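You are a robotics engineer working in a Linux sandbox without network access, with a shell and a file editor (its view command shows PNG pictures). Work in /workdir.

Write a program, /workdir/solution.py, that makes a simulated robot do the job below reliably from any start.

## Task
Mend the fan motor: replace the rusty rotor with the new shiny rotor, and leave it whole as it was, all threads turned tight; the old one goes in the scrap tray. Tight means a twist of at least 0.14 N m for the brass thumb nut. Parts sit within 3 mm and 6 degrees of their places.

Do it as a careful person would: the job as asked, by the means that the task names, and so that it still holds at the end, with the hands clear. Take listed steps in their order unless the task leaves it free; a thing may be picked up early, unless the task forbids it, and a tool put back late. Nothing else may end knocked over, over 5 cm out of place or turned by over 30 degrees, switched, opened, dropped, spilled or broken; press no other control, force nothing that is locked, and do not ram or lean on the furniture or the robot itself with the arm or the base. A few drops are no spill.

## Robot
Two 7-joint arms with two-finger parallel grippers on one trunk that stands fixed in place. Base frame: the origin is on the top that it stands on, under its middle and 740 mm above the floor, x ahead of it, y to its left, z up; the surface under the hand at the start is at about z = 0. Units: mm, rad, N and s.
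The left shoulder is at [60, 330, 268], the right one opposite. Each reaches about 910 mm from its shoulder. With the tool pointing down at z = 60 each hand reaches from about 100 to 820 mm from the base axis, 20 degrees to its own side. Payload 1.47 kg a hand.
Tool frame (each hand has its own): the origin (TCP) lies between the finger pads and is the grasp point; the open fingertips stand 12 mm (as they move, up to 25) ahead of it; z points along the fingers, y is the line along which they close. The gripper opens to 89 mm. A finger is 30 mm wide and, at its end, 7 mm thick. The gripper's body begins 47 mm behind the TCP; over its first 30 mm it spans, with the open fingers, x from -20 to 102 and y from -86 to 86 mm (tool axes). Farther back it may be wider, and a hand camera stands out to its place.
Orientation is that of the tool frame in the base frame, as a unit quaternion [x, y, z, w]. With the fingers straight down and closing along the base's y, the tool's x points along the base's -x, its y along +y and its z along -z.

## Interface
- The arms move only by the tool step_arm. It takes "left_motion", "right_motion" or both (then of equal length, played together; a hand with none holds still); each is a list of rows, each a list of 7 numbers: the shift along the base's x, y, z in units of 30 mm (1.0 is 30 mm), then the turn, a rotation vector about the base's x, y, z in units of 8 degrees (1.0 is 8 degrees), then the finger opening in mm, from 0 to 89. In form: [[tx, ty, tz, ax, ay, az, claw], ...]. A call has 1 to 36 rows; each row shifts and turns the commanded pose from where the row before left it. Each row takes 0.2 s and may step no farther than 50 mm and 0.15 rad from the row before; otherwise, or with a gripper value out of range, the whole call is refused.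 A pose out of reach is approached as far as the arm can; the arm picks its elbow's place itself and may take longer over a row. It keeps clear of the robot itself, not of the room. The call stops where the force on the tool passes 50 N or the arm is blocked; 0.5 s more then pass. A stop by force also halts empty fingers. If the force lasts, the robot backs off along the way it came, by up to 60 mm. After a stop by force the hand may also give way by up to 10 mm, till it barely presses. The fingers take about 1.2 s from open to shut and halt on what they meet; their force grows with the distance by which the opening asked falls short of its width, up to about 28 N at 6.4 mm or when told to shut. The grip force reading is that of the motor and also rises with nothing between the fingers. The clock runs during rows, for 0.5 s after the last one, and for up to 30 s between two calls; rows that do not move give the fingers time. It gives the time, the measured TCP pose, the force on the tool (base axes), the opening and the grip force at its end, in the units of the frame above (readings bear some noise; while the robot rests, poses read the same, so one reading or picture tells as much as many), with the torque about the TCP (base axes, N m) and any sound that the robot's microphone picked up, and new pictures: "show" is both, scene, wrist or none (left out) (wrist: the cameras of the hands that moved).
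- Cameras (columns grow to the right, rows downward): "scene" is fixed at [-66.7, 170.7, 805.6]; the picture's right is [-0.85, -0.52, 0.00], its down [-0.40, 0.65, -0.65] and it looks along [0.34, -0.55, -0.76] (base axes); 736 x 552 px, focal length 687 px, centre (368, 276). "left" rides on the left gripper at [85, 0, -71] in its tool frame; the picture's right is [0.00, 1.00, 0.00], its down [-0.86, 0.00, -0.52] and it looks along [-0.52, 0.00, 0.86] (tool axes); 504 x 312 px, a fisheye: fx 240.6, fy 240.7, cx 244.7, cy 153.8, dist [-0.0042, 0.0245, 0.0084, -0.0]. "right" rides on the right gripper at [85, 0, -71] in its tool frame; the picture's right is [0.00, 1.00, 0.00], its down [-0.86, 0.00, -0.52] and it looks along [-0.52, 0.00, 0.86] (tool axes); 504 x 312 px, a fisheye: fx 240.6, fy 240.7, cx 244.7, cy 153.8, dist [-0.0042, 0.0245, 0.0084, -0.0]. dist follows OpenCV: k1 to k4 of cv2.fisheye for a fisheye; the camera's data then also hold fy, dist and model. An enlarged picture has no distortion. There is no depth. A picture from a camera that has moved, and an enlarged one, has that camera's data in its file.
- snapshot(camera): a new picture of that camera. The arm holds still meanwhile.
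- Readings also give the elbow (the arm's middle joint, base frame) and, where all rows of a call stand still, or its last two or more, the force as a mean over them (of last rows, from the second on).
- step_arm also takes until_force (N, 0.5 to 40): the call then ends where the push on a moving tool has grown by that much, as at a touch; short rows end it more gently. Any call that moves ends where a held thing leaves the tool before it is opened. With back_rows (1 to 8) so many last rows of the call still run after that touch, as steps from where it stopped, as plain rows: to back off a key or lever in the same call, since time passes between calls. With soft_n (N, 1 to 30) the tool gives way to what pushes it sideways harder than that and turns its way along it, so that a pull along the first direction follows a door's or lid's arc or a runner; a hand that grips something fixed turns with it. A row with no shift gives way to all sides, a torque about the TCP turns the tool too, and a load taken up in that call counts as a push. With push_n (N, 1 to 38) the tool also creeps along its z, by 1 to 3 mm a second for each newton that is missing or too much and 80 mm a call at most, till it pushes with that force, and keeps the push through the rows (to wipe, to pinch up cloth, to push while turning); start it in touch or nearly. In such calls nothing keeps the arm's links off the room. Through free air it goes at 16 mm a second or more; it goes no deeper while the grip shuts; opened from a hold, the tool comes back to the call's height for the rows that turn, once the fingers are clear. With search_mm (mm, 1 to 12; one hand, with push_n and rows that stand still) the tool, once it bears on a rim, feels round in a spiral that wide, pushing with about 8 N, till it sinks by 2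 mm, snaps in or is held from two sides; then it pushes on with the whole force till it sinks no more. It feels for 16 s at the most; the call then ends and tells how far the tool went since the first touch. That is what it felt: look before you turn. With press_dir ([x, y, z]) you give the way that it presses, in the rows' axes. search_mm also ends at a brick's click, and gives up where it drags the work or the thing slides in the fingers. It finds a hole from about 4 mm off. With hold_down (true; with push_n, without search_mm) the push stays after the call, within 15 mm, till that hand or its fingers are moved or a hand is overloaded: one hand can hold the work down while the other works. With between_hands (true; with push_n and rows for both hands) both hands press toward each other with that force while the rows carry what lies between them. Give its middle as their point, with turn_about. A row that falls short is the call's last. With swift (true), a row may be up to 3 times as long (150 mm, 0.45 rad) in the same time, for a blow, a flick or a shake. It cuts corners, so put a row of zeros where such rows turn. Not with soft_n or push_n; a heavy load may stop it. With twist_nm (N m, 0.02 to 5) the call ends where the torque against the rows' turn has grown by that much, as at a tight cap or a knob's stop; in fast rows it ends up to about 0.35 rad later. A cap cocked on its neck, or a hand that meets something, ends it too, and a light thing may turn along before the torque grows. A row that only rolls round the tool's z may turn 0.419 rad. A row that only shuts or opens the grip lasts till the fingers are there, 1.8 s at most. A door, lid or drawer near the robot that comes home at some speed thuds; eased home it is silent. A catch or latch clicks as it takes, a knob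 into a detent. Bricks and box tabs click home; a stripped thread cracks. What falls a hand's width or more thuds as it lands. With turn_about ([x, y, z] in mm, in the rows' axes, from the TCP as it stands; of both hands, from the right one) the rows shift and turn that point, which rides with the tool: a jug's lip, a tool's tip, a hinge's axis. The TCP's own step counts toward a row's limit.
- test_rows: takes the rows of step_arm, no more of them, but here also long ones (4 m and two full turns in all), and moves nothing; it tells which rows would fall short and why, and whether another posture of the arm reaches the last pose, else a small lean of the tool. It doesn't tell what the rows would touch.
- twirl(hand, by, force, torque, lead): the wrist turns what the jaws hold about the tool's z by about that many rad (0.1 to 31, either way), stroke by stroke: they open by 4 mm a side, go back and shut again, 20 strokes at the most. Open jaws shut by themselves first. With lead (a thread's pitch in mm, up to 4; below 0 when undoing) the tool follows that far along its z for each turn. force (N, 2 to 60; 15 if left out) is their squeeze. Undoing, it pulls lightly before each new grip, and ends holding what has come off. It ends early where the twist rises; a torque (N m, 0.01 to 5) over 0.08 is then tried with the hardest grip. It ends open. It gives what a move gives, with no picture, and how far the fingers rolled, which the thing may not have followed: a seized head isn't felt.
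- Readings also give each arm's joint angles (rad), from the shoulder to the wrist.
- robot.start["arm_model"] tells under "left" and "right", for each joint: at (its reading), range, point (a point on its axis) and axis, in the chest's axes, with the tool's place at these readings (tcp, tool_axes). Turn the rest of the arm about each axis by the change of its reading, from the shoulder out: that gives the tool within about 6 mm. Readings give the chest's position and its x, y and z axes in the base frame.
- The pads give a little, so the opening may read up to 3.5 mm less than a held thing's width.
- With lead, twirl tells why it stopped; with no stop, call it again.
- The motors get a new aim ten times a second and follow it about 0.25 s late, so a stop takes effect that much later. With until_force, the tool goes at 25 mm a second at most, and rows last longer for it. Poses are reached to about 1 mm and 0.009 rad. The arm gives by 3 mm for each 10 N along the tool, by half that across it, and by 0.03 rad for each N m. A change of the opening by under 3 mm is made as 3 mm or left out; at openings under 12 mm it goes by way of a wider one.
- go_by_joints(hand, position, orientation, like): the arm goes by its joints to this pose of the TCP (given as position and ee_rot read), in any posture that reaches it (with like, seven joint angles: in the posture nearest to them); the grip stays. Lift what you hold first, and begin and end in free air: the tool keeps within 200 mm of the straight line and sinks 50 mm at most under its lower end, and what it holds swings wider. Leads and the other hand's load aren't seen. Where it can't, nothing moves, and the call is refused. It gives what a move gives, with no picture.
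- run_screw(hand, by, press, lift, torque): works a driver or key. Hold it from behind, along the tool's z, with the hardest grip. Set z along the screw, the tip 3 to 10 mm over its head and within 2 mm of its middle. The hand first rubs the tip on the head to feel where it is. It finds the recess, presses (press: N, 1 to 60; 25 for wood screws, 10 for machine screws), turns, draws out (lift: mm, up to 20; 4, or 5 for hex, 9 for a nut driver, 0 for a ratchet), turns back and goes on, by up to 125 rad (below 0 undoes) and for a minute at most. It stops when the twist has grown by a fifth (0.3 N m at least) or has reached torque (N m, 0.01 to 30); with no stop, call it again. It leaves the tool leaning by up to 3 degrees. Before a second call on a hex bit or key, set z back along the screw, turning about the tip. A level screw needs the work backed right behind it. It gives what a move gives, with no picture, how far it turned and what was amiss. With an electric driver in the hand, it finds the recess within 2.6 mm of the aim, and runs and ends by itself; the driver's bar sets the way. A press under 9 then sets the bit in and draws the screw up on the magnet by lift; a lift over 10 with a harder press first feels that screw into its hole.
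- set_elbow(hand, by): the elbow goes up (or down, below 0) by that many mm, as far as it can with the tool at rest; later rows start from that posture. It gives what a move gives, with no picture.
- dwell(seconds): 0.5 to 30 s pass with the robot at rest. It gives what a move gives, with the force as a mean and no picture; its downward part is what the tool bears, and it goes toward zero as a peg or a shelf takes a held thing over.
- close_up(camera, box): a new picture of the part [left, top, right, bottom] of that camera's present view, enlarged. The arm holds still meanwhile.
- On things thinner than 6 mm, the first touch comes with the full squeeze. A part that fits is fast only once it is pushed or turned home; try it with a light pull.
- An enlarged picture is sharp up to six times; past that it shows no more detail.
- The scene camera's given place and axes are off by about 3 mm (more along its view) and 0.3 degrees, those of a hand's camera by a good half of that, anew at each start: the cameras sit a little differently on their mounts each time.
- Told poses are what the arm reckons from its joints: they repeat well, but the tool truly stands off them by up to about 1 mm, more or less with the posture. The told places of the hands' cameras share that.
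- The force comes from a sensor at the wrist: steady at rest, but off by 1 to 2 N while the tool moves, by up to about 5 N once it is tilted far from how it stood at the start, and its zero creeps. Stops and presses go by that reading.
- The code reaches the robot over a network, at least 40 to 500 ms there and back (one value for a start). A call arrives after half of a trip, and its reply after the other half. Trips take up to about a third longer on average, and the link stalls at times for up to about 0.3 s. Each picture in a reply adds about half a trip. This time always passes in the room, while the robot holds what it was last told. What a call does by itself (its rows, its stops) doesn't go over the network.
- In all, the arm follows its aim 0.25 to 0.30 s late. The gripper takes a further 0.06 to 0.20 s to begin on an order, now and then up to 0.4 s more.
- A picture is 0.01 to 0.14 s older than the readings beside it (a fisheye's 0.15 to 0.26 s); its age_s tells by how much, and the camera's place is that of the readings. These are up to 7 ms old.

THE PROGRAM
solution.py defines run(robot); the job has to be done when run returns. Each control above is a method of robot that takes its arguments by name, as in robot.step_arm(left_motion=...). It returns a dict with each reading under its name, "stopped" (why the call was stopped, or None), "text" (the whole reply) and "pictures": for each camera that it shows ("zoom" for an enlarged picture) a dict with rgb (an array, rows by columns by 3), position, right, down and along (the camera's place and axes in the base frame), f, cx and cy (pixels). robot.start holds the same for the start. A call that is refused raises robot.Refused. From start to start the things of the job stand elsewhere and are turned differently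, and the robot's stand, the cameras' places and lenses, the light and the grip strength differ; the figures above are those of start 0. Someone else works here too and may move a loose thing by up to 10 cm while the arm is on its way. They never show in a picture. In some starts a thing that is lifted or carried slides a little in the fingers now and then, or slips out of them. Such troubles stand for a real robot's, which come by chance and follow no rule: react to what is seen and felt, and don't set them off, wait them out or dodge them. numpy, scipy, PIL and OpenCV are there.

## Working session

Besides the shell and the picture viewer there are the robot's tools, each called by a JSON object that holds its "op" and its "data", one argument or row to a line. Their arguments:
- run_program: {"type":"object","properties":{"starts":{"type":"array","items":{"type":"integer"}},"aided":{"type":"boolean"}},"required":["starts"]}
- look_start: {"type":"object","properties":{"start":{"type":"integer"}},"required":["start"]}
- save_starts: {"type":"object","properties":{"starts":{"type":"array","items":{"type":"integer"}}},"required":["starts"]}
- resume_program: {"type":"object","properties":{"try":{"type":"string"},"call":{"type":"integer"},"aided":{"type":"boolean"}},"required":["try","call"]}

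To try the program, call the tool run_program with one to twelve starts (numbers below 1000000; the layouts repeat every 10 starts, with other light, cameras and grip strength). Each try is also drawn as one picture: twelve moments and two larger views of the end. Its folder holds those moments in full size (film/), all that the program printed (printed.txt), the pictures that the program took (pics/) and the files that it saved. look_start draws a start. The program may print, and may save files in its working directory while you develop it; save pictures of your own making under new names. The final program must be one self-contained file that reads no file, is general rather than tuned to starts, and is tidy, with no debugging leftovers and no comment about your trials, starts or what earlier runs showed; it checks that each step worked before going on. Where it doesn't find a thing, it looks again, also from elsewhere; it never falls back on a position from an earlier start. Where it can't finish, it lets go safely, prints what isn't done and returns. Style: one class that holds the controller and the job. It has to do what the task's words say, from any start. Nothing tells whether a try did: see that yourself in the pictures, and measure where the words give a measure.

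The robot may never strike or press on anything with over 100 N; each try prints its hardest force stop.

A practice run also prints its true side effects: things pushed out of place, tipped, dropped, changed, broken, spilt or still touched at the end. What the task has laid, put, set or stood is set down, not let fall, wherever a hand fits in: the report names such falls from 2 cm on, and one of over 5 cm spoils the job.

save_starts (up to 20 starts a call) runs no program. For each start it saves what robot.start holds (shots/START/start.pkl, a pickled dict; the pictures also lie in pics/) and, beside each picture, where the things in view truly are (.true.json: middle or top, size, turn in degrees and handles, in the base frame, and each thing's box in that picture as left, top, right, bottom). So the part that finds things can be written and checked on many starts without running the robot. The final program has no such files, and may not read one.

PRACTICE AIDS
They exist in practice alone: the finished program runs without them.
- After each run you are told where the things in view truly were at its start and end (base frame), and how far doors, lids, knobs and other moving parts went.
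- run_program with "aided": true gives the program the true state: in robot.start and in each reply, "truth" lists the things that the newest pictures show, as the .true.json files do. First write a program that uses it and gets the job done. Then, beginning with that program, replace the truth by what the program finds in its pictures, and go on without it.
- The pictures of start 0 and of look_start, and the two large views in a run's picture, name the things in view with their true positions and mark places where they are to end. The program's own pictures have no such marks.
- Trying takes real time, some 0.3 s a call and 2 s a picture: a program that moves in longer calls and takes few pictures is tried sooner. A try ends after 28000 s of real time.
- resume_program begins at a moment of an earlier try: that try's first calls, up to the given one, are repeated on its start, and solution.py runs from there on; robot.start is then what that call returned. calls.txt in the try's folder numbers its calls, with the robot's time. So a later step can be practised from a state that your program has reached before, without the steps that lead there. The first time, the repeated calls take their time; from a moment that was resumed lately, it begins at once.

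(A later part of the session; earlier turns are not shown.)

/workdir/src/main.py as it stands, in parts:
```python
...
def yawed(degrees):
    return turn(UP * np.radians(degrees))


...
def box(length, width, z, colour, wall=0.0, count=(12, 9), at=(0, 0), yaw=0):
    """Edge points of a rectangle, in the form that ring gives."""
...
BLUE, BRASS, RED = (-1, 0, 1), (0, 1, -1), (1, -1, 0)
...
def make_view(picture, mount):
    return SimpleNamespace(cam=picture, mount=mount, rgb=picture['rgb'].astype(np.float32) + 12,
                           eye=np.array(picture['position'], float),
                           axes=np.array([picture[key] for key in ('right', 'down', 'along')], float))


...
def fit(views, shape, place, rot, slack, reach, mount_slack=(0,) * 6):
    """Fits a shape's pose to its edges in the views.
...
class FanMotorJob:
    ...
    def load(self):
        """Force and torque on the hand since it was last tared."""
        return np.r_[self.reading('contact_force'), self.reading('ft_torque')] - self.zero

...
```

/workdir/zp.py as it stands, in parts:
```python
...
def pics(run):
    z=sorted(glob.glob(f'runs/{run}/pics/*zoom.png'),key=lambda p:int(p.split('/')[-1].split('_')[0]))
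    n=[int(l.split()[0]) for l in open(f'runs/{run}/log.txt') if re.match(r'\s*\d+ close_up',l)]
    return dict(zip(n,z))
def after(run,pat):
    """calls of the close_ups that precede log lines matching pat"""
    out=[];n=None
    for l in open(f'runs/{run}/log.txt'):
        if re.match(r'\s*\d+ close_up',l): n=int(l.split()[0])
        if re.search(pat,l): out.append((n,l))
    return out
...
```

View /workdir/tmp/m.png

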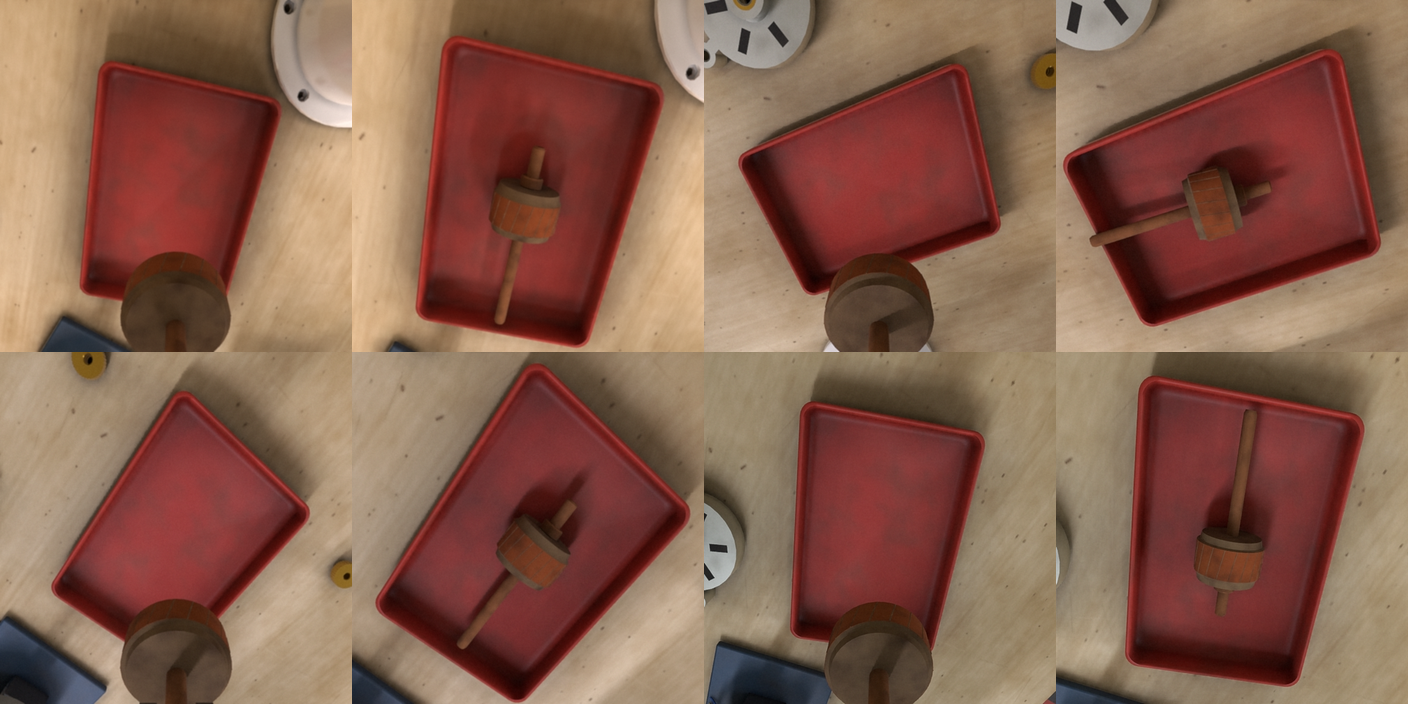

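```bash
cd /workdir && cat > tmp/t6.py <<'E'
import sys,os,pickle; sys.path[:0]=['.','src']
from main import *; from util import *; from zp import *
def mount(run):
    st,_=pickle.load(open(f'runs/{run}/states.pkl','rb')); return pickle.loads(next(iter(st.values())))['mount']
def parse(l,k=0):
    m=re.findall(r'\[\s*([-\d.]+)\s+([-\d.]+)\s+([-\d.]+)\s*\] yaw([-\d.]+)',l)[k]; return np.array(m[:3],float),yawed(float(m[3]))
if __name__=='__main__':
  runs=[d for d in sorted(os.listdir('runs')) if d.startswith('017')]
  D=[]
  for d in runs:
    n,l=[x for x in after(d,r'fit arr28') if x[0]][0]; D.append((make_view(load(pics(d)[n]),mount(d)),*parse(l)))
  for L,W,z,wall in ((180,130,32,32),(180,130,32,0),(182,132,31,0),(184,134,31,0),(180,130,30,0),(178,128,32,0)):
    r=[fit([v],box(L,W,z,RED,wall=wall,count=(8,6)),p,R,(4,4,0,0,0,.05),6) for v,p,R in D]
    print(L,W,z,wall,np.array([x[3] for x in r]))
E
python tmp/t6.py; ls runs/017_start64/film | head -20
```

```text
180 130 32 32 [0.54 0.54 0.64 0.68 0.57 0.5  0.5  0.5  0.75 0.5  0.82 0.75]
180 130 32 0 [0.61 0.54 0.64 0.68 0.71 0.68 0.5  0.57 0.75 0.5  0.82 0.75]
182 132 31 0 [0.54 0.54 0.5  0.5  0.54 0.5  0.5  0.5  0.5  0.5  0.5  0.5 ]
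184 134 31 0 [0.5  0.5  0.5  0.5  0.46 0.54 0.21 0.5  0.54 0.39 0.5  0.25]
180 130 30 0 [0.82 0.82 0.82 0.82 0.86 0.89 0.82 0.86 0.82 0.82 0.82 0.82]
178 128 32 0 [0.71 0.79 0.64 0.57 0.75 0.79 0.82 0.79 0.57 0.79 0.54 0.82]
00_0s.png
01_36s.png
02_66s.png
03_114s.png
04_166s.png
05_212s.png
06_300s.png
07_399s.png
08_558s.png
09_777s.png
10_862s.png
11_988s.png
```

View /workdir/runs/017_start63/film.png

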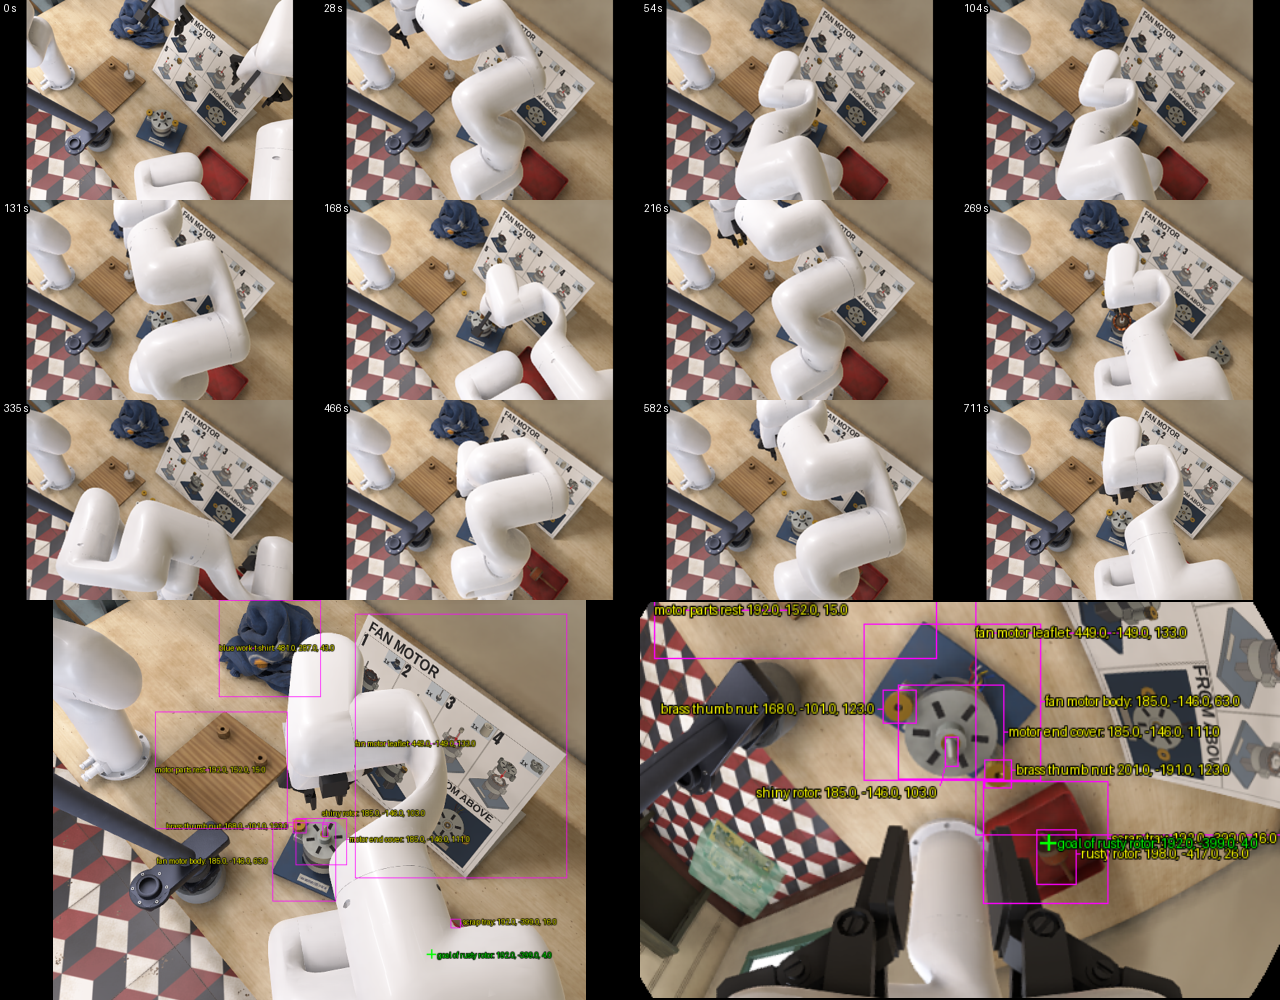

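```bash
cd /workdir && wc -l src/main.py && sed -n 1,330p src/main.py
```

```text
994 src/main.py
"""Mends the fan motor: swaps the rusty rotor for the shiny one and closes the motor again.

One hand does the work and finds every part with its own camera, by fitting edge models.
Lengths are in mm, headings in degrees; a part's frame has its origin under its middle.
"""
from functools import cache
from types import SimpleNamespace

import cv2
import numpy as np
from scipy.optimize import least_squares
from scipy.spatial import KDTree
from scipy.spatial.transform import Rotation

UP = np.array([0.0, 0.0, 1.0])


def turn(rotvec):
    return Rotation.from_rotvec(rotvec).as_matrix()


def rotvec_of(rot):
    return Rotation.from_matrix(rot).as_rotvec()


def yawed(degrees):
    return turn(UP * np.radians(degrees))


def yaw_of(rot):
    return np.degrees(np.arctan2(rot[1, 0], rot[0, 0]))


def wrap(degrees, period=360):
    return (degrees + period / 2) % period - period / 2


def pointing_down(heading):
    """The tool's orientation with its fingers down and its camera toward the heading."""
    return yawed(heading) @ np.diag([1.0, -1.0, -1.0])


def at_height(place, z):
    return np.array([place[0], place[1], z], float)


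def apart(a, b):
    return np.linalg.norm(np.asarray(a)[..., :2] - np.asarray(b)[..., :2], axis=-1)


def outside(pose, half, places):
    """How far places lie outside a level rectangle; below 0 inside it."""
    return (np.abs(((places - pose[0]) @ pose[1])[..., :2]) - half).max(-1)


# ---------------------------------------------------------------------------------------------
# Edge models

def ring(radius, z, colour, wall=0.0, count=32, at=(0, 0)):
    """Edge points of a circle: x, y, z, outward normal, height of the wall below it, contrast."""
    angles = (np.arange(count) + 0.5) * 2 * np.pi / count
    return np.array([[at[0] + radius * c, at[1] + radius * s, z, c, s, wall, *colour]
                     for c, s in zip(np.cos(angles), np.sin(angles))])


def box(length, width, z, colour, wall=0.0, count=(12, 9), at=(0, 0), yaw=0):
    """Edge points of a rectangle, in the form that ring gives."""
    along, across = ((np.arange(n) + 1) / (n + 1) - 0.5 for n in count)
    sides = [[t * length, sign * width / 2, 0, sign] for sign in (-1, 1) for t in along]
    sides += [[sign * length / 2, t * width, sign, 0] for sign in (-1, 1) for t in across]
    rot = yawed(yaw)[:2, :2]
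    return np.array([[*rot @ np.add(side[:2], at), z, *rot @ side[2:], wall, *colour] for side in sides])


def shifted(shape, offset):
    return shape + np.r_[offset, np.zeros(6)]


# Contrasts: weights on the relative red, green and blue inside an edge against outside it.
DARK, PALE, WOOD = (-0.33, -0.33, -0.33), (-1, 0, 1.3), (1.5, -0.5, -1.5)
BLUE, BRASS, RED = (-1, 0, 1), (0, 1, -1), (1, -1, 0)

STUD_OFFSET, STUD_TOP, SHAFT_TOP = 48, 125, 165
NUT_SEAT, COVER_SEAT, SPACER_SEAT, ROTOR_SEAT = 115, 90, 95, 40
PLATE_TOP, REST_TOP, SOCKET_SEAT, TRAY_FLOOR = 10.5, 10, 12, 4
PLATE_HALF, REST_HALF, TRAY_HALF, SOCKET_OFFSET = (80, 60), 100, (90, 65), 55

PLATE = box(159.4, 119.2, PLATE_TOP, BLUE, wall=10)
REST = box(2 * REST_HALF, 2 * REST_HALF, REST_TOP, WOOD, wall=10, count=(9, 9))
SOCKET = ring(4.5, 30, DARK, count=12)
TRAY = box(180, 130, 32, RED, wall=32, count=(8, 6))
NUT = np.vstack([ring(10.75, 14.5, BRASS, wall=9), ring(2.8, 14.5, DARK, count=10)])
SLOTS = np.vstack([box(13.9, 5.9, 25.2, DARK, count=(3, 1), at=(24, 0), yaw=yaw) for yaw in range(30, 360, 60)])
EARS = np.vstack([ring(radius, 25, colour, count=10, at=(x, 0))
                  for x in (-STUD_OFFSET, STUD_OFFSET) for radius, colour in ((7.5, PALE), (3.4, DARK))])
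COVER = np.vstack([SLOTS, EARS, ring(7.3, 42.3, BRASS, count=12)])
SPACER = np.vstack([ring(7.9, 16, PALE, wall=16, count=24), ring(4.7, 16, DARK, count=12)])
ROTOR = ring(21.8, 51.5, PALE, count=40)
LYING_ROTOR = box(32, 42, 26, BRASS, count=(5, 6))
MOTOR = np.vstack([PLATE, shifted(SLOTS, (0, 0, COVER_SEAT)),
                   *(shifted(NUT, (x, 0, NUT_SEAT)) for x in (-STUD_OFFSET, STUD_OFFSET))])


# ---------------------------------------------------------------------------------------------
# Vision. A view is a picture with its camera; its mount is the measured error of the camera's
# told place and axes.

def make_view(picture, mount):
    return SimpleNamespace(cam=picture, mount=mount, rgb=picture['rgb'].astype(np.float32) + 12,
                           eye=np.array(picture['position'], float),
                           axes=np.array([picture[key] for key in ('right', 'down', 'along')], float))


def project(view, points, mount=None):
    cam, mount = view.cam, view.mount if mount is None else mount
    local = ((points - view.eye) @ view.axes.T - mount[:3]) @ turn(mount[3:])
    if cam.get('model') == 'fisheye':
        off = np.maximum(np.hypot(local[..., 0], local[..., 1]), 1e-6)
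        angle = np.arctan2(off, local[..., 2])
        scale = angle * np.polyval([*cam['dist'][::-1], 1], angle ** 2) / off
    else:
        scale = 1 / np.maximum(local[..., 2], 1e-6)
    return local[..., :2] * (scale * cam['f'])[..., None] + [cam['cx'], cam['cy']]


def colours(view, points):
    """The colours at a two-dimensional array of points, NaN outside the picture."""
    pixels = (project(view, points) - 0.5).astype(np.float32)
    return cv2.remap(view.rgb, pixels, None, cv2.INTER_LINEAR, borderValue=(np.nan,) * 3)


def level_grid(centre, half, step):
    axes = [c + step * np.arange(-h, h + 1) for c, h in zip(centre, half)]
    return np.stack(np.broadcast_arrays(axes[0][:, None], axes[1], centre[2]), -1)


def search(view, shape, centre, reach, step, yaws=(0,), ruled_out=()):
    """Finds the best match of an upright shape at the centre's height: place, turn and score."""
    pad = int(np.hypot(shape[:, 0], shape[:, 1]).max() / step) + 4
    half = (np.broadcast_to(reach, 2) / step).astype(int)
    grid, layers = level_grid(centre, half + pad, step), {}

    def window(array, offset):
        i, j = np.round(offset / step).astype(int) + pad
        return array[i:i + 2 * half[0] + 1, j:j + 2 * half[1] + 1]

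    def contrast(point, normal, z, colour):
        key = (z, *colour)
        if key not in layers:
            layers[key] = np.log(colours(view, grid + z * UP)) @ colour.astype(np.float32)
        return window(layers[key], point - 1.3 * step * normal) - window(layers[key], point + 1.3 * step * normal)

    places, scores = window(grid, np.zeros(2)), []
    for yaw in yaws:
        rot, total = yawed(yaw)[:2, :2], 0
        for edge in shape:
            point, normal = rot @ edge[:2], rot @ edge[3:5]
            value = contrast(point, normal, edge[2], edge[6:])
            if edge[5]:
                facing = places[..., :2] @ normal < (view.eye[:2] - point) @ normal
                value = np.where(facing, contrast(point, normal, edge[2] - edge[5], edge[6:]), value)
            total = total + np.nan_to_num(np.clip(value / 0.3, -0.5, 1))
        scores.append(total / len(shape))
    scores = np.array(scores)
    for place in ruled_out:
        scores[:, apart(places, place) < 15] = -1
    k, i, j = np.unravel_index(np.argmax(scores), scores.shape)
    return places[i, j].copy(), yawed(yaws[k]), float(scores[k, i, j])


def edges(view, shape, place, rot, mount, reach):
    """Seeks each of a shape's edges within reach along its normal.

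    Gives the model points that found one, the pixels found, the vectors that turn a pixel error
    into millimetres across the edge, and the share of the model that lies in the picture.
    """
    view = SimpleNamespace(**{**vars(view), 'mount': mount})
    points, normals = shape[:, :3].copy(), np.c_[shape[:, 3:5], np.zeros(len(shape))]
    facing = np.sum(((view.eye - place) @ rot - points) * normals, 1) > 0
    points[:, 2] -= facing * shape[:, 5]
    world, outward = place + points @ rot.T, normals @ rot.T
    sideways, pixel = np.cross(rot[:, 2], outward), project(view, world)
    stretch = np.stack([project(view, world + way) - pixel for way in (outward, sideways)], -1)
    gauge = np.linalg.pinv(stretch)[:, 0]
    step = np.median(np.linalg.norm(gauge, axis=1)) / 2
    shifts = np.arange(-int(reach / step) - 8, int(reach / step) + 9) * step
    line = world[:, None] + shifts[:, None] * outward[:, None]
    profile = sum(colours(view, line + k * step * sideways[:, None]) for k in (-3, 0, 3))
    seen = np.isfinite(profile).all((1, 2))
    profile, shifts, each = np.nan_to_num(profile, nan=1), shifts[5:-5], np.arange(len(shape))
    inner, outer = (sum(profile[:, k:k + len(shifts)] for k in ks) for ks in (range(5), range(6, 11)))
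    value = np.sum(2 * (inner - outer) / (inner + outer) * shape[:, None, 6:], -1)
    peak = (value >= np.roll(value, 1, 1)) & (value > np.roll(value, -1, 1))
    best = np.argmax((peak * np.tanh(value / 0.4) / (1 + (shifts / reach) ** 2))[:, 3:-3], 1) + 3
    good = seen & peak[each, best] & (value[each, best] > 0.1)
    near = best[:, None] + np.arange(-3, 4)
    jump = (inner - outer)[each[:, None], near]
    weight = np.sum(jump * jump[:, 3:4], -1)
    weight = np.maximum(weight - 0.75 * weight.max(1, keepdims=True), 1e-9)
    shift = np.sum(weight * shifts[near], 1) / weight.sum(1)
    return points[good], project(view, world + shift[:, None] * outward)[good], gauge[good], seen.mean()


def fit(views, shape, place, rot, slack, reach, mount_slack=(0,) * 6):
    """Fits a shape's pose to its edges in the views.

    slack is how far the pose may be off, in mm and rad along the shape's own axes; mount_slack is
    the same for the camera. Gives the pose, the mount and the share of the edges that agree.
    """
    spread = np.r_[slack, mount_slack]
    free = spread > 0

    def unpack(values):
        change = np.zeros(len(spread))
        change[free] = values * spread[free]
        return place + rot @ change[:3], rot @ turn(change[3:6]), views[0].mount + change[6:]

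    def errors(values):
        now_place, now_rot, mount = unpack(values)
        return np.concatenate([np.sum((project(view, now_place + points @ now_rot.T, mount) - pixels) * gauge, 1)
                               for view, (points, pixels, gauge, _) in zip(views, found)])

    values = np.zeros(free.sum())
    distance = np.linalg.norm(place + rot @ shape[:, :3].mean(0) - views[0].eye)
    grain = max(0.15, 0.5 * distance / views[0].cam['f'])
    for width in (reach, reach / 2, reach / 4, 0):
        width = max(width, 4 * grain)
        found = [edges(view, shape, *unpack(values), width) for view in views]
        for _ in range(4):
            error = errors(values)
            slope = np.array([errors(values + 1e-3 * unit) - error for unit in np.eye(len(values))]) / 1e-3
            weighted = slope / (1 + (4 * error / width) ** 2) / grain ** 2
            values -= np.linalg.solve(weighted @ slope.T + np.eye(len(values)), weighted @ error + values)
    seen = max(sum(f[3] for f in found), 0.6 * len(views)) * len(shape)
    return (*unpack(values), np.sum(np.abs(errors(values)) < 3 * grain) / seen)


def clutter(views, centre, reach):
    """Points of the table around the centre that have the colour of wood in none of the views."""
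    step, bare = 6, False
    grid = level_grid(at_height(centre, 0), np.array(reach) // step, step)
    for view in views:
        red, green, blue = cv2.GaussianBlur(np.log(colours(view, grid)), (3, 3), 0.6).transpose(2, 0, 1)
        warmth, redness, light = (c - np.nanpercentile(c, 60) for c in (red - blue, red - green, red))
        wood = (warmth > -0.15) & (warmth < 0.8) & (redness < 0.45) & (light > -0.7)
        bare = bare | cv2.erode(wood.astype(np.uint8), np.ones((3, 3), np.uint8))
    return grid[bare == 0]


# ---------------------------------------------------------------------------------------------
# The job

def make_part(name, shape, grip, width, opening, entry, discs):
    """A part's measures and state.

    grip is the TCP's height over its foot, entry the height over its seat at which it is clear of
    the motor; discs (x, radius, top) make up its body. spot is the place kept free for it.
    """
    return SimpleNamespace(name=name, shape=shape, grip=grip, width=width, opening=opening, entry=entry, discs=discs,
                           radius=max(abs(x) + radius for x, radius, _ in discs), height=max(d[2] for d in discs),
                           place=None, rot=np.eye(3), seat=None, spot=None, in_motor=True, handled=False)


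@cache
def hand_points(opening):
    """Points on the outside of the hand, in the tool's frame."""
    plates = [(-15, 15, opening / 2 + 10, z) for z in (25, 10, -5)]
    plates += [(-20, 20, opening / 2 + 45, z) for z in (-18, -32, -47, -62)]
    plates += [(0, 102, 35, z) for z in (-47, -65, -85)] + [(-60, 60, 70, z) for z in (-77, -110, -150)]
    return np.array([[x, y, z] for back, front, side, z in plates
                     for x in np.linspace(back, front, int((front - back) / 12) + 2)
                     for y in np.linspace(-side, side, int(side / 6) + 2)])


class FanMotorJob:
    TRAVEL_HEIGHT = 280
    LOOK_HEIGHT = SHAFT_TOP + 32    # the fingertips just clear the shaft
    ROLL_ROW = 23.5                 # degrees in a row that only rolls
    PITCH = 1.0                     # of the studs' thread
    PRELOAD = 1.0                   # mm by which the hand leads a nut that it turns
    TIGHT = 0.14                    # N m

    def __init__(self, robot):
        self.robot, self.reply = robot, robot.start
        self.hand = self.aim = self.zero = self.held = self.hold = None
        self.claw, self.steady, self.mount = 89, True, np.zeros(6)
        self.motor = self.rest = self.tray = self.sockets = self.clutter = None
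        ears, rotor = [(x, 8, 25) for x in (-STUD_OFFSET, STUD_OFFSET)], [(0, 22, 52), (0, 4, 125)]
        self.nuts = [make_part(f'{which} nut', NUT, 28, 21.6, 32, 10, [(0, 11, 15)]) for which in ('first', 'second')]
        self.cover = make_part('cover', COVER, 55, 23.5, 40, 56, [(0, 38, 25), (0, 12, 42), *ears])
        self.spacer = make_part('spacer', SPACER, 31.4, 15.4, 28, 70, [(0, 8, 16)])
        self.old_rotor = make_part('rusty rotor', None, 115, 7.8, 26, 56, rotor)
        self.new_rotor = make_part('shiny rotor', ROTOR, 115, 7.8, 26, 56, rotor)
        self.parts = [*self.nuts, self.cover, self.spacer, self.old_rotor, self.new_rotor]

    # ---- readings

    def use(self, hand):
        self.hand = hand
        self.aim = self.pose()

    def reading(self, name):
        return np.array(self.reply[f'{self.hand}_{name}'], float)

    def pose(self):
        return self.reading('position'), Rotation.from_quat(self.reading('ee_rot')).as_matrix()

    def shoulder(self, hand=None):
        return at_height(self.robot.start['arm_model'][hand or self.hand]['point'][0], 0)

    def outward(self, place):
        """The heading from the shoulder to the place: with it the wrist is in the middle of its range."""
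        way = place - self.shoulder()
        return np.degrees(np.arctan2(way[1], way[0]))

    def twist(self):
        """How far the hand is rolled from the middle of the wrist's range."""
        return wrap(yaw_of(self.aim[1]) - self.outward(self.aim[0]))

    def tare(self):
        self.zero = np.r_[self.reading('contact_force'), self.reading('ft_torque')]

    def load(self):
        """Force and torque on the hand since it was last tared."""
        return np.r_[self.reading('contact_force'), self.reading('ft_torque')] - self.zero

    def gripping(self, part):
        return abs(self.reading('opening') - part.width) < 2.5

    def note(self, reply, aim=None):
```

```bash
cd /workdir && sed -n 330,680p src/main.py
```

```text
    def note(self, reply, aim=None):
        """Takes in the reply to a move; aim is the commanded pose, where it is not the measured one."""
        self.reply, self.steady = reply, False
        self.aim = aim or self.pose()
        if self.held and not self.gripping(self.held):
            raise InterruptedError(f'the {self.held.name} slipped out of the fingers')

    # ---- motion

    def row(self, shift=(0, 0, 0), rotvec=(0, 0, 0)):
        return [*map(float, np.divide(shift, 30)), *map(float, np.degrees(rotvec) / 8), self.claw]

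    def claw_row(self, opening):
        self.claw = opening
        return self.row()

    def roll_rows(self, degrees):
        count = int(abs(degrees) / self.ROLL_ROW) + 1
        return [self.row(rotvec=UP * np.radians(degrees) / count)] * count

    def play(self, rows, **guards):
        """Runs rows on the working hand; tells whether they were stopped."""
        for first in range(0, len(rows), 36):
            batch, (place, rot) = rows[first:first + 36], self.aim
            for row in np.array(batch):
                place, rot = place + 30 * row[:3], turn(np.radians(8 * row[3:6])) @ rot
            reply = self.robot.step_arm(**{f'{self.hand}_motion': batch}, **guards)
            diverted = reply['stopped'] or 'out of reach' in reply['text'] or 'push_n' in guards
            self.note(reply, None if diverted else (place, rot))
            if reply['stopped']:
                return True
        return False

    def move(self, place, rot=None, pace=45, **guards):
        """Goes straight to a pose; tells whether it was stopped."""
        shift, rotvec = place - self.aim[0], np.zeros(3) if rot is None else rotvec_of(rot @ self.aim[1].T)
        count = int(max(np.linalg.norm(shift) / pace, np.linalg.norm(rotvec) / 0.14)) + 1
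        return self.play([self.row(shift / count, rotvec / count)] * count, **guards)

    def reach(self, place, rot=None, pace=45):
        """Goes to a pose through free air, and makes sure that it is there."""
        if self.move(place, rot, pace) or np.linalg.norm(self.pose()[0] - place) > 4:
            raise RuntimeError('the hand cannot get to a place')

    def feel_down(self, height, force):
        """Goes down to this height at most; tells whether it touched something."""
        return self.move(at_height(self.aim[0], height), pace=4, until_force=force)

    def rise(self, height):
        if self.aim[0][2] < height - 2:
            self.move(at_height(self.aim[0], height), pace=35)

    def roll_to(self, heading):
        degrees = wrap(heading - self.outward(self.aim[0])) - self.twist()
        if abs(degrees) > 8:
            self.play(self.roll_rows(degrees))

    def in_reach(self, poses):
        """Tells whether the arm can go through these poses from where it is."""
        rows, (here, facing) = [], self.aim
        for place, rot in poses:
            rows.append(self.row(place - here, rotvec_of(rot @ facing.T)))
            here, facing = place, rot
        return 'every row is in reach' in self.robot.test_rows(**{f'{self.hand}_motion': rows})['text']

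    def posture(self, place, rot):
        """Joint angles for a pose, with the elbow in the upright plane through shoulder and tool."""
        model, chest = self.robot.start['arm_model'][self.hand], self.robot.start['chest position']

        def miss(angles):
            spin, shift = np.eye(3), np.array(chest, float)
            for axis, point, told, angle in zip(model['axis'], model['point'], model['at'], angles):
                joint = turn(np.multiply(axis, angle - told))
                spin, shift = spin @ joint, shift + spin @ (point - joint @ point)
            return np.r_[(spin @ model['tcp'] + shift - place) / 100,
                         rotvec_of(spin @ np.transpose(model['tool_axes']) @ rot.T), 0.01 * angles[2]]

        low, high = np.transpose(model['range'])
        outward = self.outward(place)
        guess = [np.radians(outward), -0.3, 0, 2.2, 0, 1.3, np.radians(wrap(outward - yaw_of(rot)))]
        return least_squares(miss, np.clip(guess, low + 0.03, high - 0.03), bounds=(low + 0.02, high - 0.02)).x

    def travel(self, place, height=TRAVEL_HEIGHT):
        """Goes over a place, high above the things and with the camera outward."""
        self.rise(min(height, self.TRAVEL_HEIGHT))
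        place, rot = at_height(place, height), pointing_down(self.outward(place))
        try:
            self.note(self.robot.go_by_joints(
                hand=self.hand, position=place.tolist(), orientation=Rotation.from_matrix(rot).as_quat().tolist(),
                like=self.posture(place, rot).tolist()))
        except self.robot.Refused:
            self.roll_to(self.outward(self.aim[0]))
            self.move(place, rot, pace=30)
        if np.linalg.norm(self.pose()[0] - place) > 10:
            raise RuntimeError('the arm cannot get to a place')

    def park(self, hand, aside=0):
        """Puts a hand high up before its shoulder; an elbow that stands far out is drawn in first."""
        self.use(hand)
        if abs(self.reading('elbow')[1]) > abs(self.shoulder()[1]) + 70:
            self.note(self.robot.set_elbow(hand=hand, by=120))
        self.travel(self.shoulder() + [300, aside, 0], 420)

    # ---- looking

    def come_to_rest(self):
        """Pictures are older than the readings, so they are true only once the arm has stood a while."""
        if not self.steady:
            self.note(self.robot.dwell(seconds=0.5), self.aim)
            self.steady = True

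    def snapshot(self):
        self.come_to_rest()
        return make_view(self.robot.snapshot(camera=self.hand)['pictures'][self.hand], self.mount)

    def look(self, point, size):
        """An enlarged picture of a region of this size about the point."""
        self.come_to_rest()
        start, (here, facing) = self.robot.start, self.pose()
        start_rot = Rotation.from_quat(start[f'{self.hand}_ee_rot']).as_matrix()
        point = start[f'{self.hand}_position'] + start_rot @ facing.T @ (point - here)
        view = make_view(start['pictures'][self.hand], self.mount)
        limit = np.array(view.rgb.shape[1::-1])
        half = np.clip(size / 2 * view.cam['f'] / np.linalg.norm(point - view.eye), 42, limit[1] / 2)
        middle = np.clip(project(view, point), half, limit - half)
        corners = [int(round(c)) for c in (*(middle - half), *(middle + half))]
        return make_view(self.robot.close_up(camera=self.hand, box=corners)['pictures']['zoom'], self.mount)

    def find_flat(self, view, shape, centre, reach, period, least):
        """The pose of a large thing on the table, or None."""
        place, rot, score = search(view, shape, at_height(centre, 0), reach, 4, np.arange(0, period, 4))
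        return fit([view], shape, place, rot, (8, 8, 0, 0, 0, 0.1), 8)[:2] if score > least else None

    def follow(self, name, shape, pose, size, period, least):
        """Goes over a large thing and measures its pose anew, wherever nearby it has got to."""
        place, rot = pose
        for aside in ((0, 0, 0), (0, 0, 0), (40, 60, 0), (0, 0, 0), (40, -60, 0), (0, 0, 0)):
            self.travel(place + aside)
            if not any(aside):
                found = fit([self.look(place, size)], shape, place, rot, (4, 4, 0, 0, 0, 0.05), 6)
                if found[3] > least and apart(found[0], place) < 8:
                    return found[:2]
            found = self.find_flat(self.snapshot(), shape, place, 150, period, 0.55)
            if found:
                place, rot = found[0], yawed(yaw_of(rot) + wrap(yaw_of(found[1]) - yaw_of(rot), period))
        raise RuntimeError(f'the {name} is not to be seen')

    def visit_motor(self):
        self.motor = self.follow('motor', PLATE, self.motor, 210, 180, 0.55)

    def visit_rest(self):
        before, self.rest = self.rest, self.follow('parts rest', REST, self.rest, 300, 90, 0.55)
        for part in self.loose_parts():
            if outside(before, REST_HALF, part.place) < 0:
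                part.place = self.rest[0] + self.rest[1] @ before[1].T @ (part.place - before[0])

    def visit_tray(self):
        self.tray = self.follow('scrap tray', TRAY, self.tray, 260, 180, 0.45)

    def seat_of(self, part):
        """Where the part belongs in the motor as it now stands."""
        return self.motor[0] + self.motor[1] @ part.seat[0], self.motor[1] @ part.seat[1]

    def remember_seat(self, part):
        if not part.handled:
            part.seat = self.motor[1].T @ (part.place - self.motor[0]), self.motor[1].T @ part.rot

    def survey(self):
        """Finds motor, rest and tray from both hands, and gives the job to the hand nearer the motor."""
        views = {}
        for hand in ('left', 'right'):
            self.park(hand)
        for hand in ('left', 'right'):
            self.use(hand)
            views[hand] = self.snapshot()
        seen = [search(view, PLATE, np.array([240.0, 0, 0]), (160, 600), 4, np.arange(0, 180, 4))
                for view in views.values()]
        place = max(seen, key=lambda found: found[2])[0]
        working, idle = sorted(views, key=lambda hand: apart(self.shoulder(hand), place))
        self.use(working)
        view = views[working]
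        for aside in (0, 100, 200, None):
            middle = at_height((240, place[1]), 0)
            self.motor = self.motor or self.find_flat(view, PLATE, middle, (160, 450), 180, 0.55)
            self.rest = self.rest or self.find_flat(view, REST, middle, (160, 450), 90, 0.7)
            self.tray = self.tray or self.find_flat(view, TRAY, middle, (160, 450), 180, 0.7)
            if self.motor and self.rest and self.tray:
                break
            if aside is None:
                raise RuntimeError('motor, parts rest and tray are not all to be seen')
            self.travel(self.shoulder() * [1, 1 - aside / 330, 0] + [260, 0, 0], 450)
            view = self.snapshot()
        self.clutter = clutter(views.values(), (300, self.motor[0][1]), (320, 760))
        side = np.sign(self.shoulder(idle)[1])
        if side * self.rest[0][1] > 40:
            self.park(idle, self.rest[0][1])
        self.use(working)

    def calibrate(self):
        """Measures the camera's mount and the motor together, from three headings."""
        for _ in range(3):
            place, rot = self.motor
            self.travel(place, 230)
            views = []
            for twist in (0, -75, 75):
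                self.roll_to(self.outward(place) + twist)
                views.append(self.look(at_height(place, 70), 210))
            near = yaw_of(rot) + np.arange(-12, 13, 2)
            guesses = [search(view, MOTOR, place, 25, 1.5, near) for view in views]
            place, rot = np.mean([guess[0] for guess in guesses], 0), guesses[0][1]
            place, rot, mount, share = fit(views, MOTOR, place, rot, (3, 3, 0, 0, 0, 0.05), 4,
                                           (2, 2, 2.5, 0.005, 0.005, 0.005))
            if share > 0.6:
                break
            self.visit_motor()
        else:
            raise RuntimeError('the motor is not recognised')
        self.motor, self.mount = (place, rot), mount
        for nut, x in zip(self.nuts, (STUD_OFFSET, -STUD_OFFSET)):
            nut.seat = np.array([x, 0, NUT_SEAT]), np.eye(3)
        for part, z in ((self.cover, COVER_SEAT), (self.spacer, SPACER_SEAT)):
            part.seat = z * UP, np.eye(3)

    def study_rest(self):
        """Finds the shiny rotor and the two sockets, which stand in corners of the rest."""
        self.visit_rest()
        view, (place, rot) = self.look(at_height(self.rest[0], 40), 260), self.rest
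        corners = [place + rot @ [x, y, 0] for x in (-SOCKET_OFFSET, SOCKET_OFFSET)
                   for y in (-SOCKET_OFFSET, SOCKET_OFFSET)]
        rotors = [search(view, ROTOR, corner + SOCKET_SEAT * UP, 8, 1.5) for corner in corners]
        best = int(np.argmax([found[2] for found in rotors]))
        self.new_rotor.place, self.new_rotor.in_motor = rotors[best][0], False
        del corners[best]
        empty = max((search(view, SOCKET, corner, 6, 1) for corner in corners), key=lambda found: found[2])[0]
        self.sockets = [rot.T @ (at_height(socket, SOCKET_SEAT) - place) for socket in (self.new_rotor.place, empty)]

    def plan_spots(self):
        """Keeps a spot free for each part that comes off, clear of all else that was seen on the table."""
        strange = (apart(self.clutter, self.motor[0]) > 120) & (outside(self.tray, TRAY_HALF, self.clutter) > 35)
        self.clutter = self.clutter[strange & (outside(self.rest, REST_HALF, self.clutter) > 15)]
        for part in (self.cover, self.spacer, *self.nuts):
            self.choose_spot(part)

    # ---- room for the parts and the hand

    def loose_parts(self, besides=None):
        return [part for part in self.parts if not (part.in_motor or part is besides or part is self.held)]

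    def socket_places(self):
        return [self.rest[0] + self.rest[1] @ socket for socket in self.sockets]

    def floor_at(self, places):
        floors = [((socket, self.rest[1]), 5, SOCKET_SEAT) for socket in self.socket_places()]
        floors += [(self.rest, REST_HALF, REST_TOP), (self.motor, PLATE_HALF, PLATE_TOP),
                   (self.tray, TRAY_HALF, TRAY_FLOOR)]
        return np.max([top * (outside(pose, half, places) < 0) for pose, half, top in floors], 0)

    def leeway(self, places):
        """How far places on the table lie inside the working hand's reach."""
        own, other = self.shoulder(), self.shoulder() * [1, -1, 1]
        return np.min([apart(places, own) - 215, 690 - apart(places, own), apart(places, other) - 245,
                       apart(places, (0, 0)) - 115, places[..., 0] - 70], 0)

    def obstacles(self, part):
        """What stands around, other than the part, as upright cylinders: x, y, radius, top."""
        (motor, rot), tray = self.motor, self.tray
        things = [(motor, 40, NUT_SEAT), (motor, 12, SHAFT_TOP), ((25, 0), 55, 400)]
        things += [(motor + x * rot[:, 0], 11, NUT_SEAT + 15) for x in (-STUD_OFFSET, STUD_OFFSET)]
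        things += [(tray[0] + tray[1] @ point, 5, point[2]) for point in TRAY[:, :3]]
        things += [(socket, 14, 30) for socket in self.socket_places()]
        things += [(self.shoulder(hand), 70, 400) for hand in ('left', 'right')]
        for other in self.loose_parts(part):
            things += [(other.place + x * other.rot[:, 0], radius, other.place[2] + top)
                       for x, radius, top in other.discs]
        things += [(other.spot, other.radius, other.spot[2] + other.discs[0][2]) for other in self.parts
                   if other is not part and other.spot is not None and not other.handled]
        return np.array([[place[0], place[1], radius, top] for place, radius, top in things])

    def hand_room(self, part, poses):
        """For each pose of the hand at a part, the least sideways gap to whatever reaches up to the hand."""
        things, strange = self.obstacles(part), KDTree(self.clutter[:, :2])
        for tcp, rot in poses:
            points = tcp + hand_points(part.opening) @ rot.T
            gaps = apart(points[:, None], things) - things[:, 2]
            yield np.min(gaps[points[:, 2:] < things[:, 3] + 3], initial=strange.query(points[:, :2])[0].min())

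    def choose_heading(self, part, place, least):
        """The heading at which the hand gets down to the part at this place with most room, or None."""
        tcp, headings = place + part.grip * UP, self.outward(place) + np.array(sorted(range(-135, 136, 15), key=abs))
        rooms = np.minimum([*self.hand_room(part, [(tcp, pointing_down(heading)) for heading in headings])], 15)
        for k in np.argsort(-rooms, kind='stable'):
            tool = pointing_down(headings[k])
            if rooms[k] > least and self.in_reach([(at_height(tcp, self.TRAVEL_HEIGHT), tool), (tcp, tool)]):
                return headings[k]
        return None

    def free_spots(self, part):
        """Places on the rest or the table that have room all round and are well in reach, best first."""
        grid = level_grid((280, 0, 0), (20, 80), 10).reshape(-1, 3)
        grid = grid[(apart(grid, self.rest[0]) < 330) | (apart(grid, self.tray[0]) < 230)]
        edge, leeway = outside(self.rest, REST_HALF, grid), self.leeway(grid)
        room = np.min([outside(self.motor, PLATE_HALF, grid), outside(self.tray, TRAY_HALF, grid),
                       np.where(edge < 0, 10 - edge + part.radius - part.discs[0][1], edge),
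                       KDTree(self.clutter).query(grid)[0] + part.radius - 60,
                       *(apart(grid, thing) - thing[2] for thing in self.obstacles(part))], 0) - part.radius
        shows_well = (edge < 0) & (part.shape is not NUT)
        merit = np.minimum(leeway, 80) + np.minimum(room, 40) + 40 * shows_well - 0.1 * apart(grid, self.rest[0])
        if part.spot is not None:
            merit += 200 * (apart(grid, part.spot) < 5)
        grid[:, 2] = self.floor_at(grid)
        usable = (leeway > 5) & (room > 20)
        return grid[usable][np.argsort(-merit[usable])]

    def choose_spot(self, part):
        """Settles where the part is to wait, and gives the hand's heading there."""
        for place in self.free_spots(part)[::4]:
            heading = self.choose_heading(part, place, 12)
            if heading is not None:
                part.spot = place
                return heading
        raise RuntimeError(f'there is no room to put the {part.name} down')

    # ---- handling

    def sight(self, part, reach):
        """Measures the part's pose from near by; tells whether it is there."""
        view = self.look(part.place + part.shape[:, 2].mean() * UP, 2 * part.radius + 2 * reach + 20)
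        is_cover = part is self.cover
        yaws = yaw_of(part.rot) + (np.arange(-90, 90, 3) if is_cover else np.zeros(1))
        place, rot, score = search(view, part.shape, part.place, reach, 0.8, yaws)
        place, rot, _, share = fit([view], part.shape, place, rot, (2, 2, 0, 0, 0, 0.05 * is_cover), 2)
        if score < 0.45 or share < 0.45:
            return False
        part.place, part.rot = place, rot
        return True

    def locate(self, part):
        """Brings the hand over a loose part, wherever it has got to."""
        self.travel(part.place)
        if self.sight(part, 12):
            return
        self.visit_rest()
        last, ruled_out = part.place, [other.place for other in self.loose_parts(part)]
        yaws = np.arange(0, 180, 4) if part is self.cover else (0,)
        around = [last + 130 * yawed(yaw)[:, 0] for yaw in range(0, 360, 90)]
        for lookout in (last, self.rest[0], self.motor[0], self.tray[0], *around):
            if self.leeway(lookout) < -75:
                continue
            self.travel(lookout)
            view = self.look(at_height(lookout, 5), 340)
            for _ in range(2):
```

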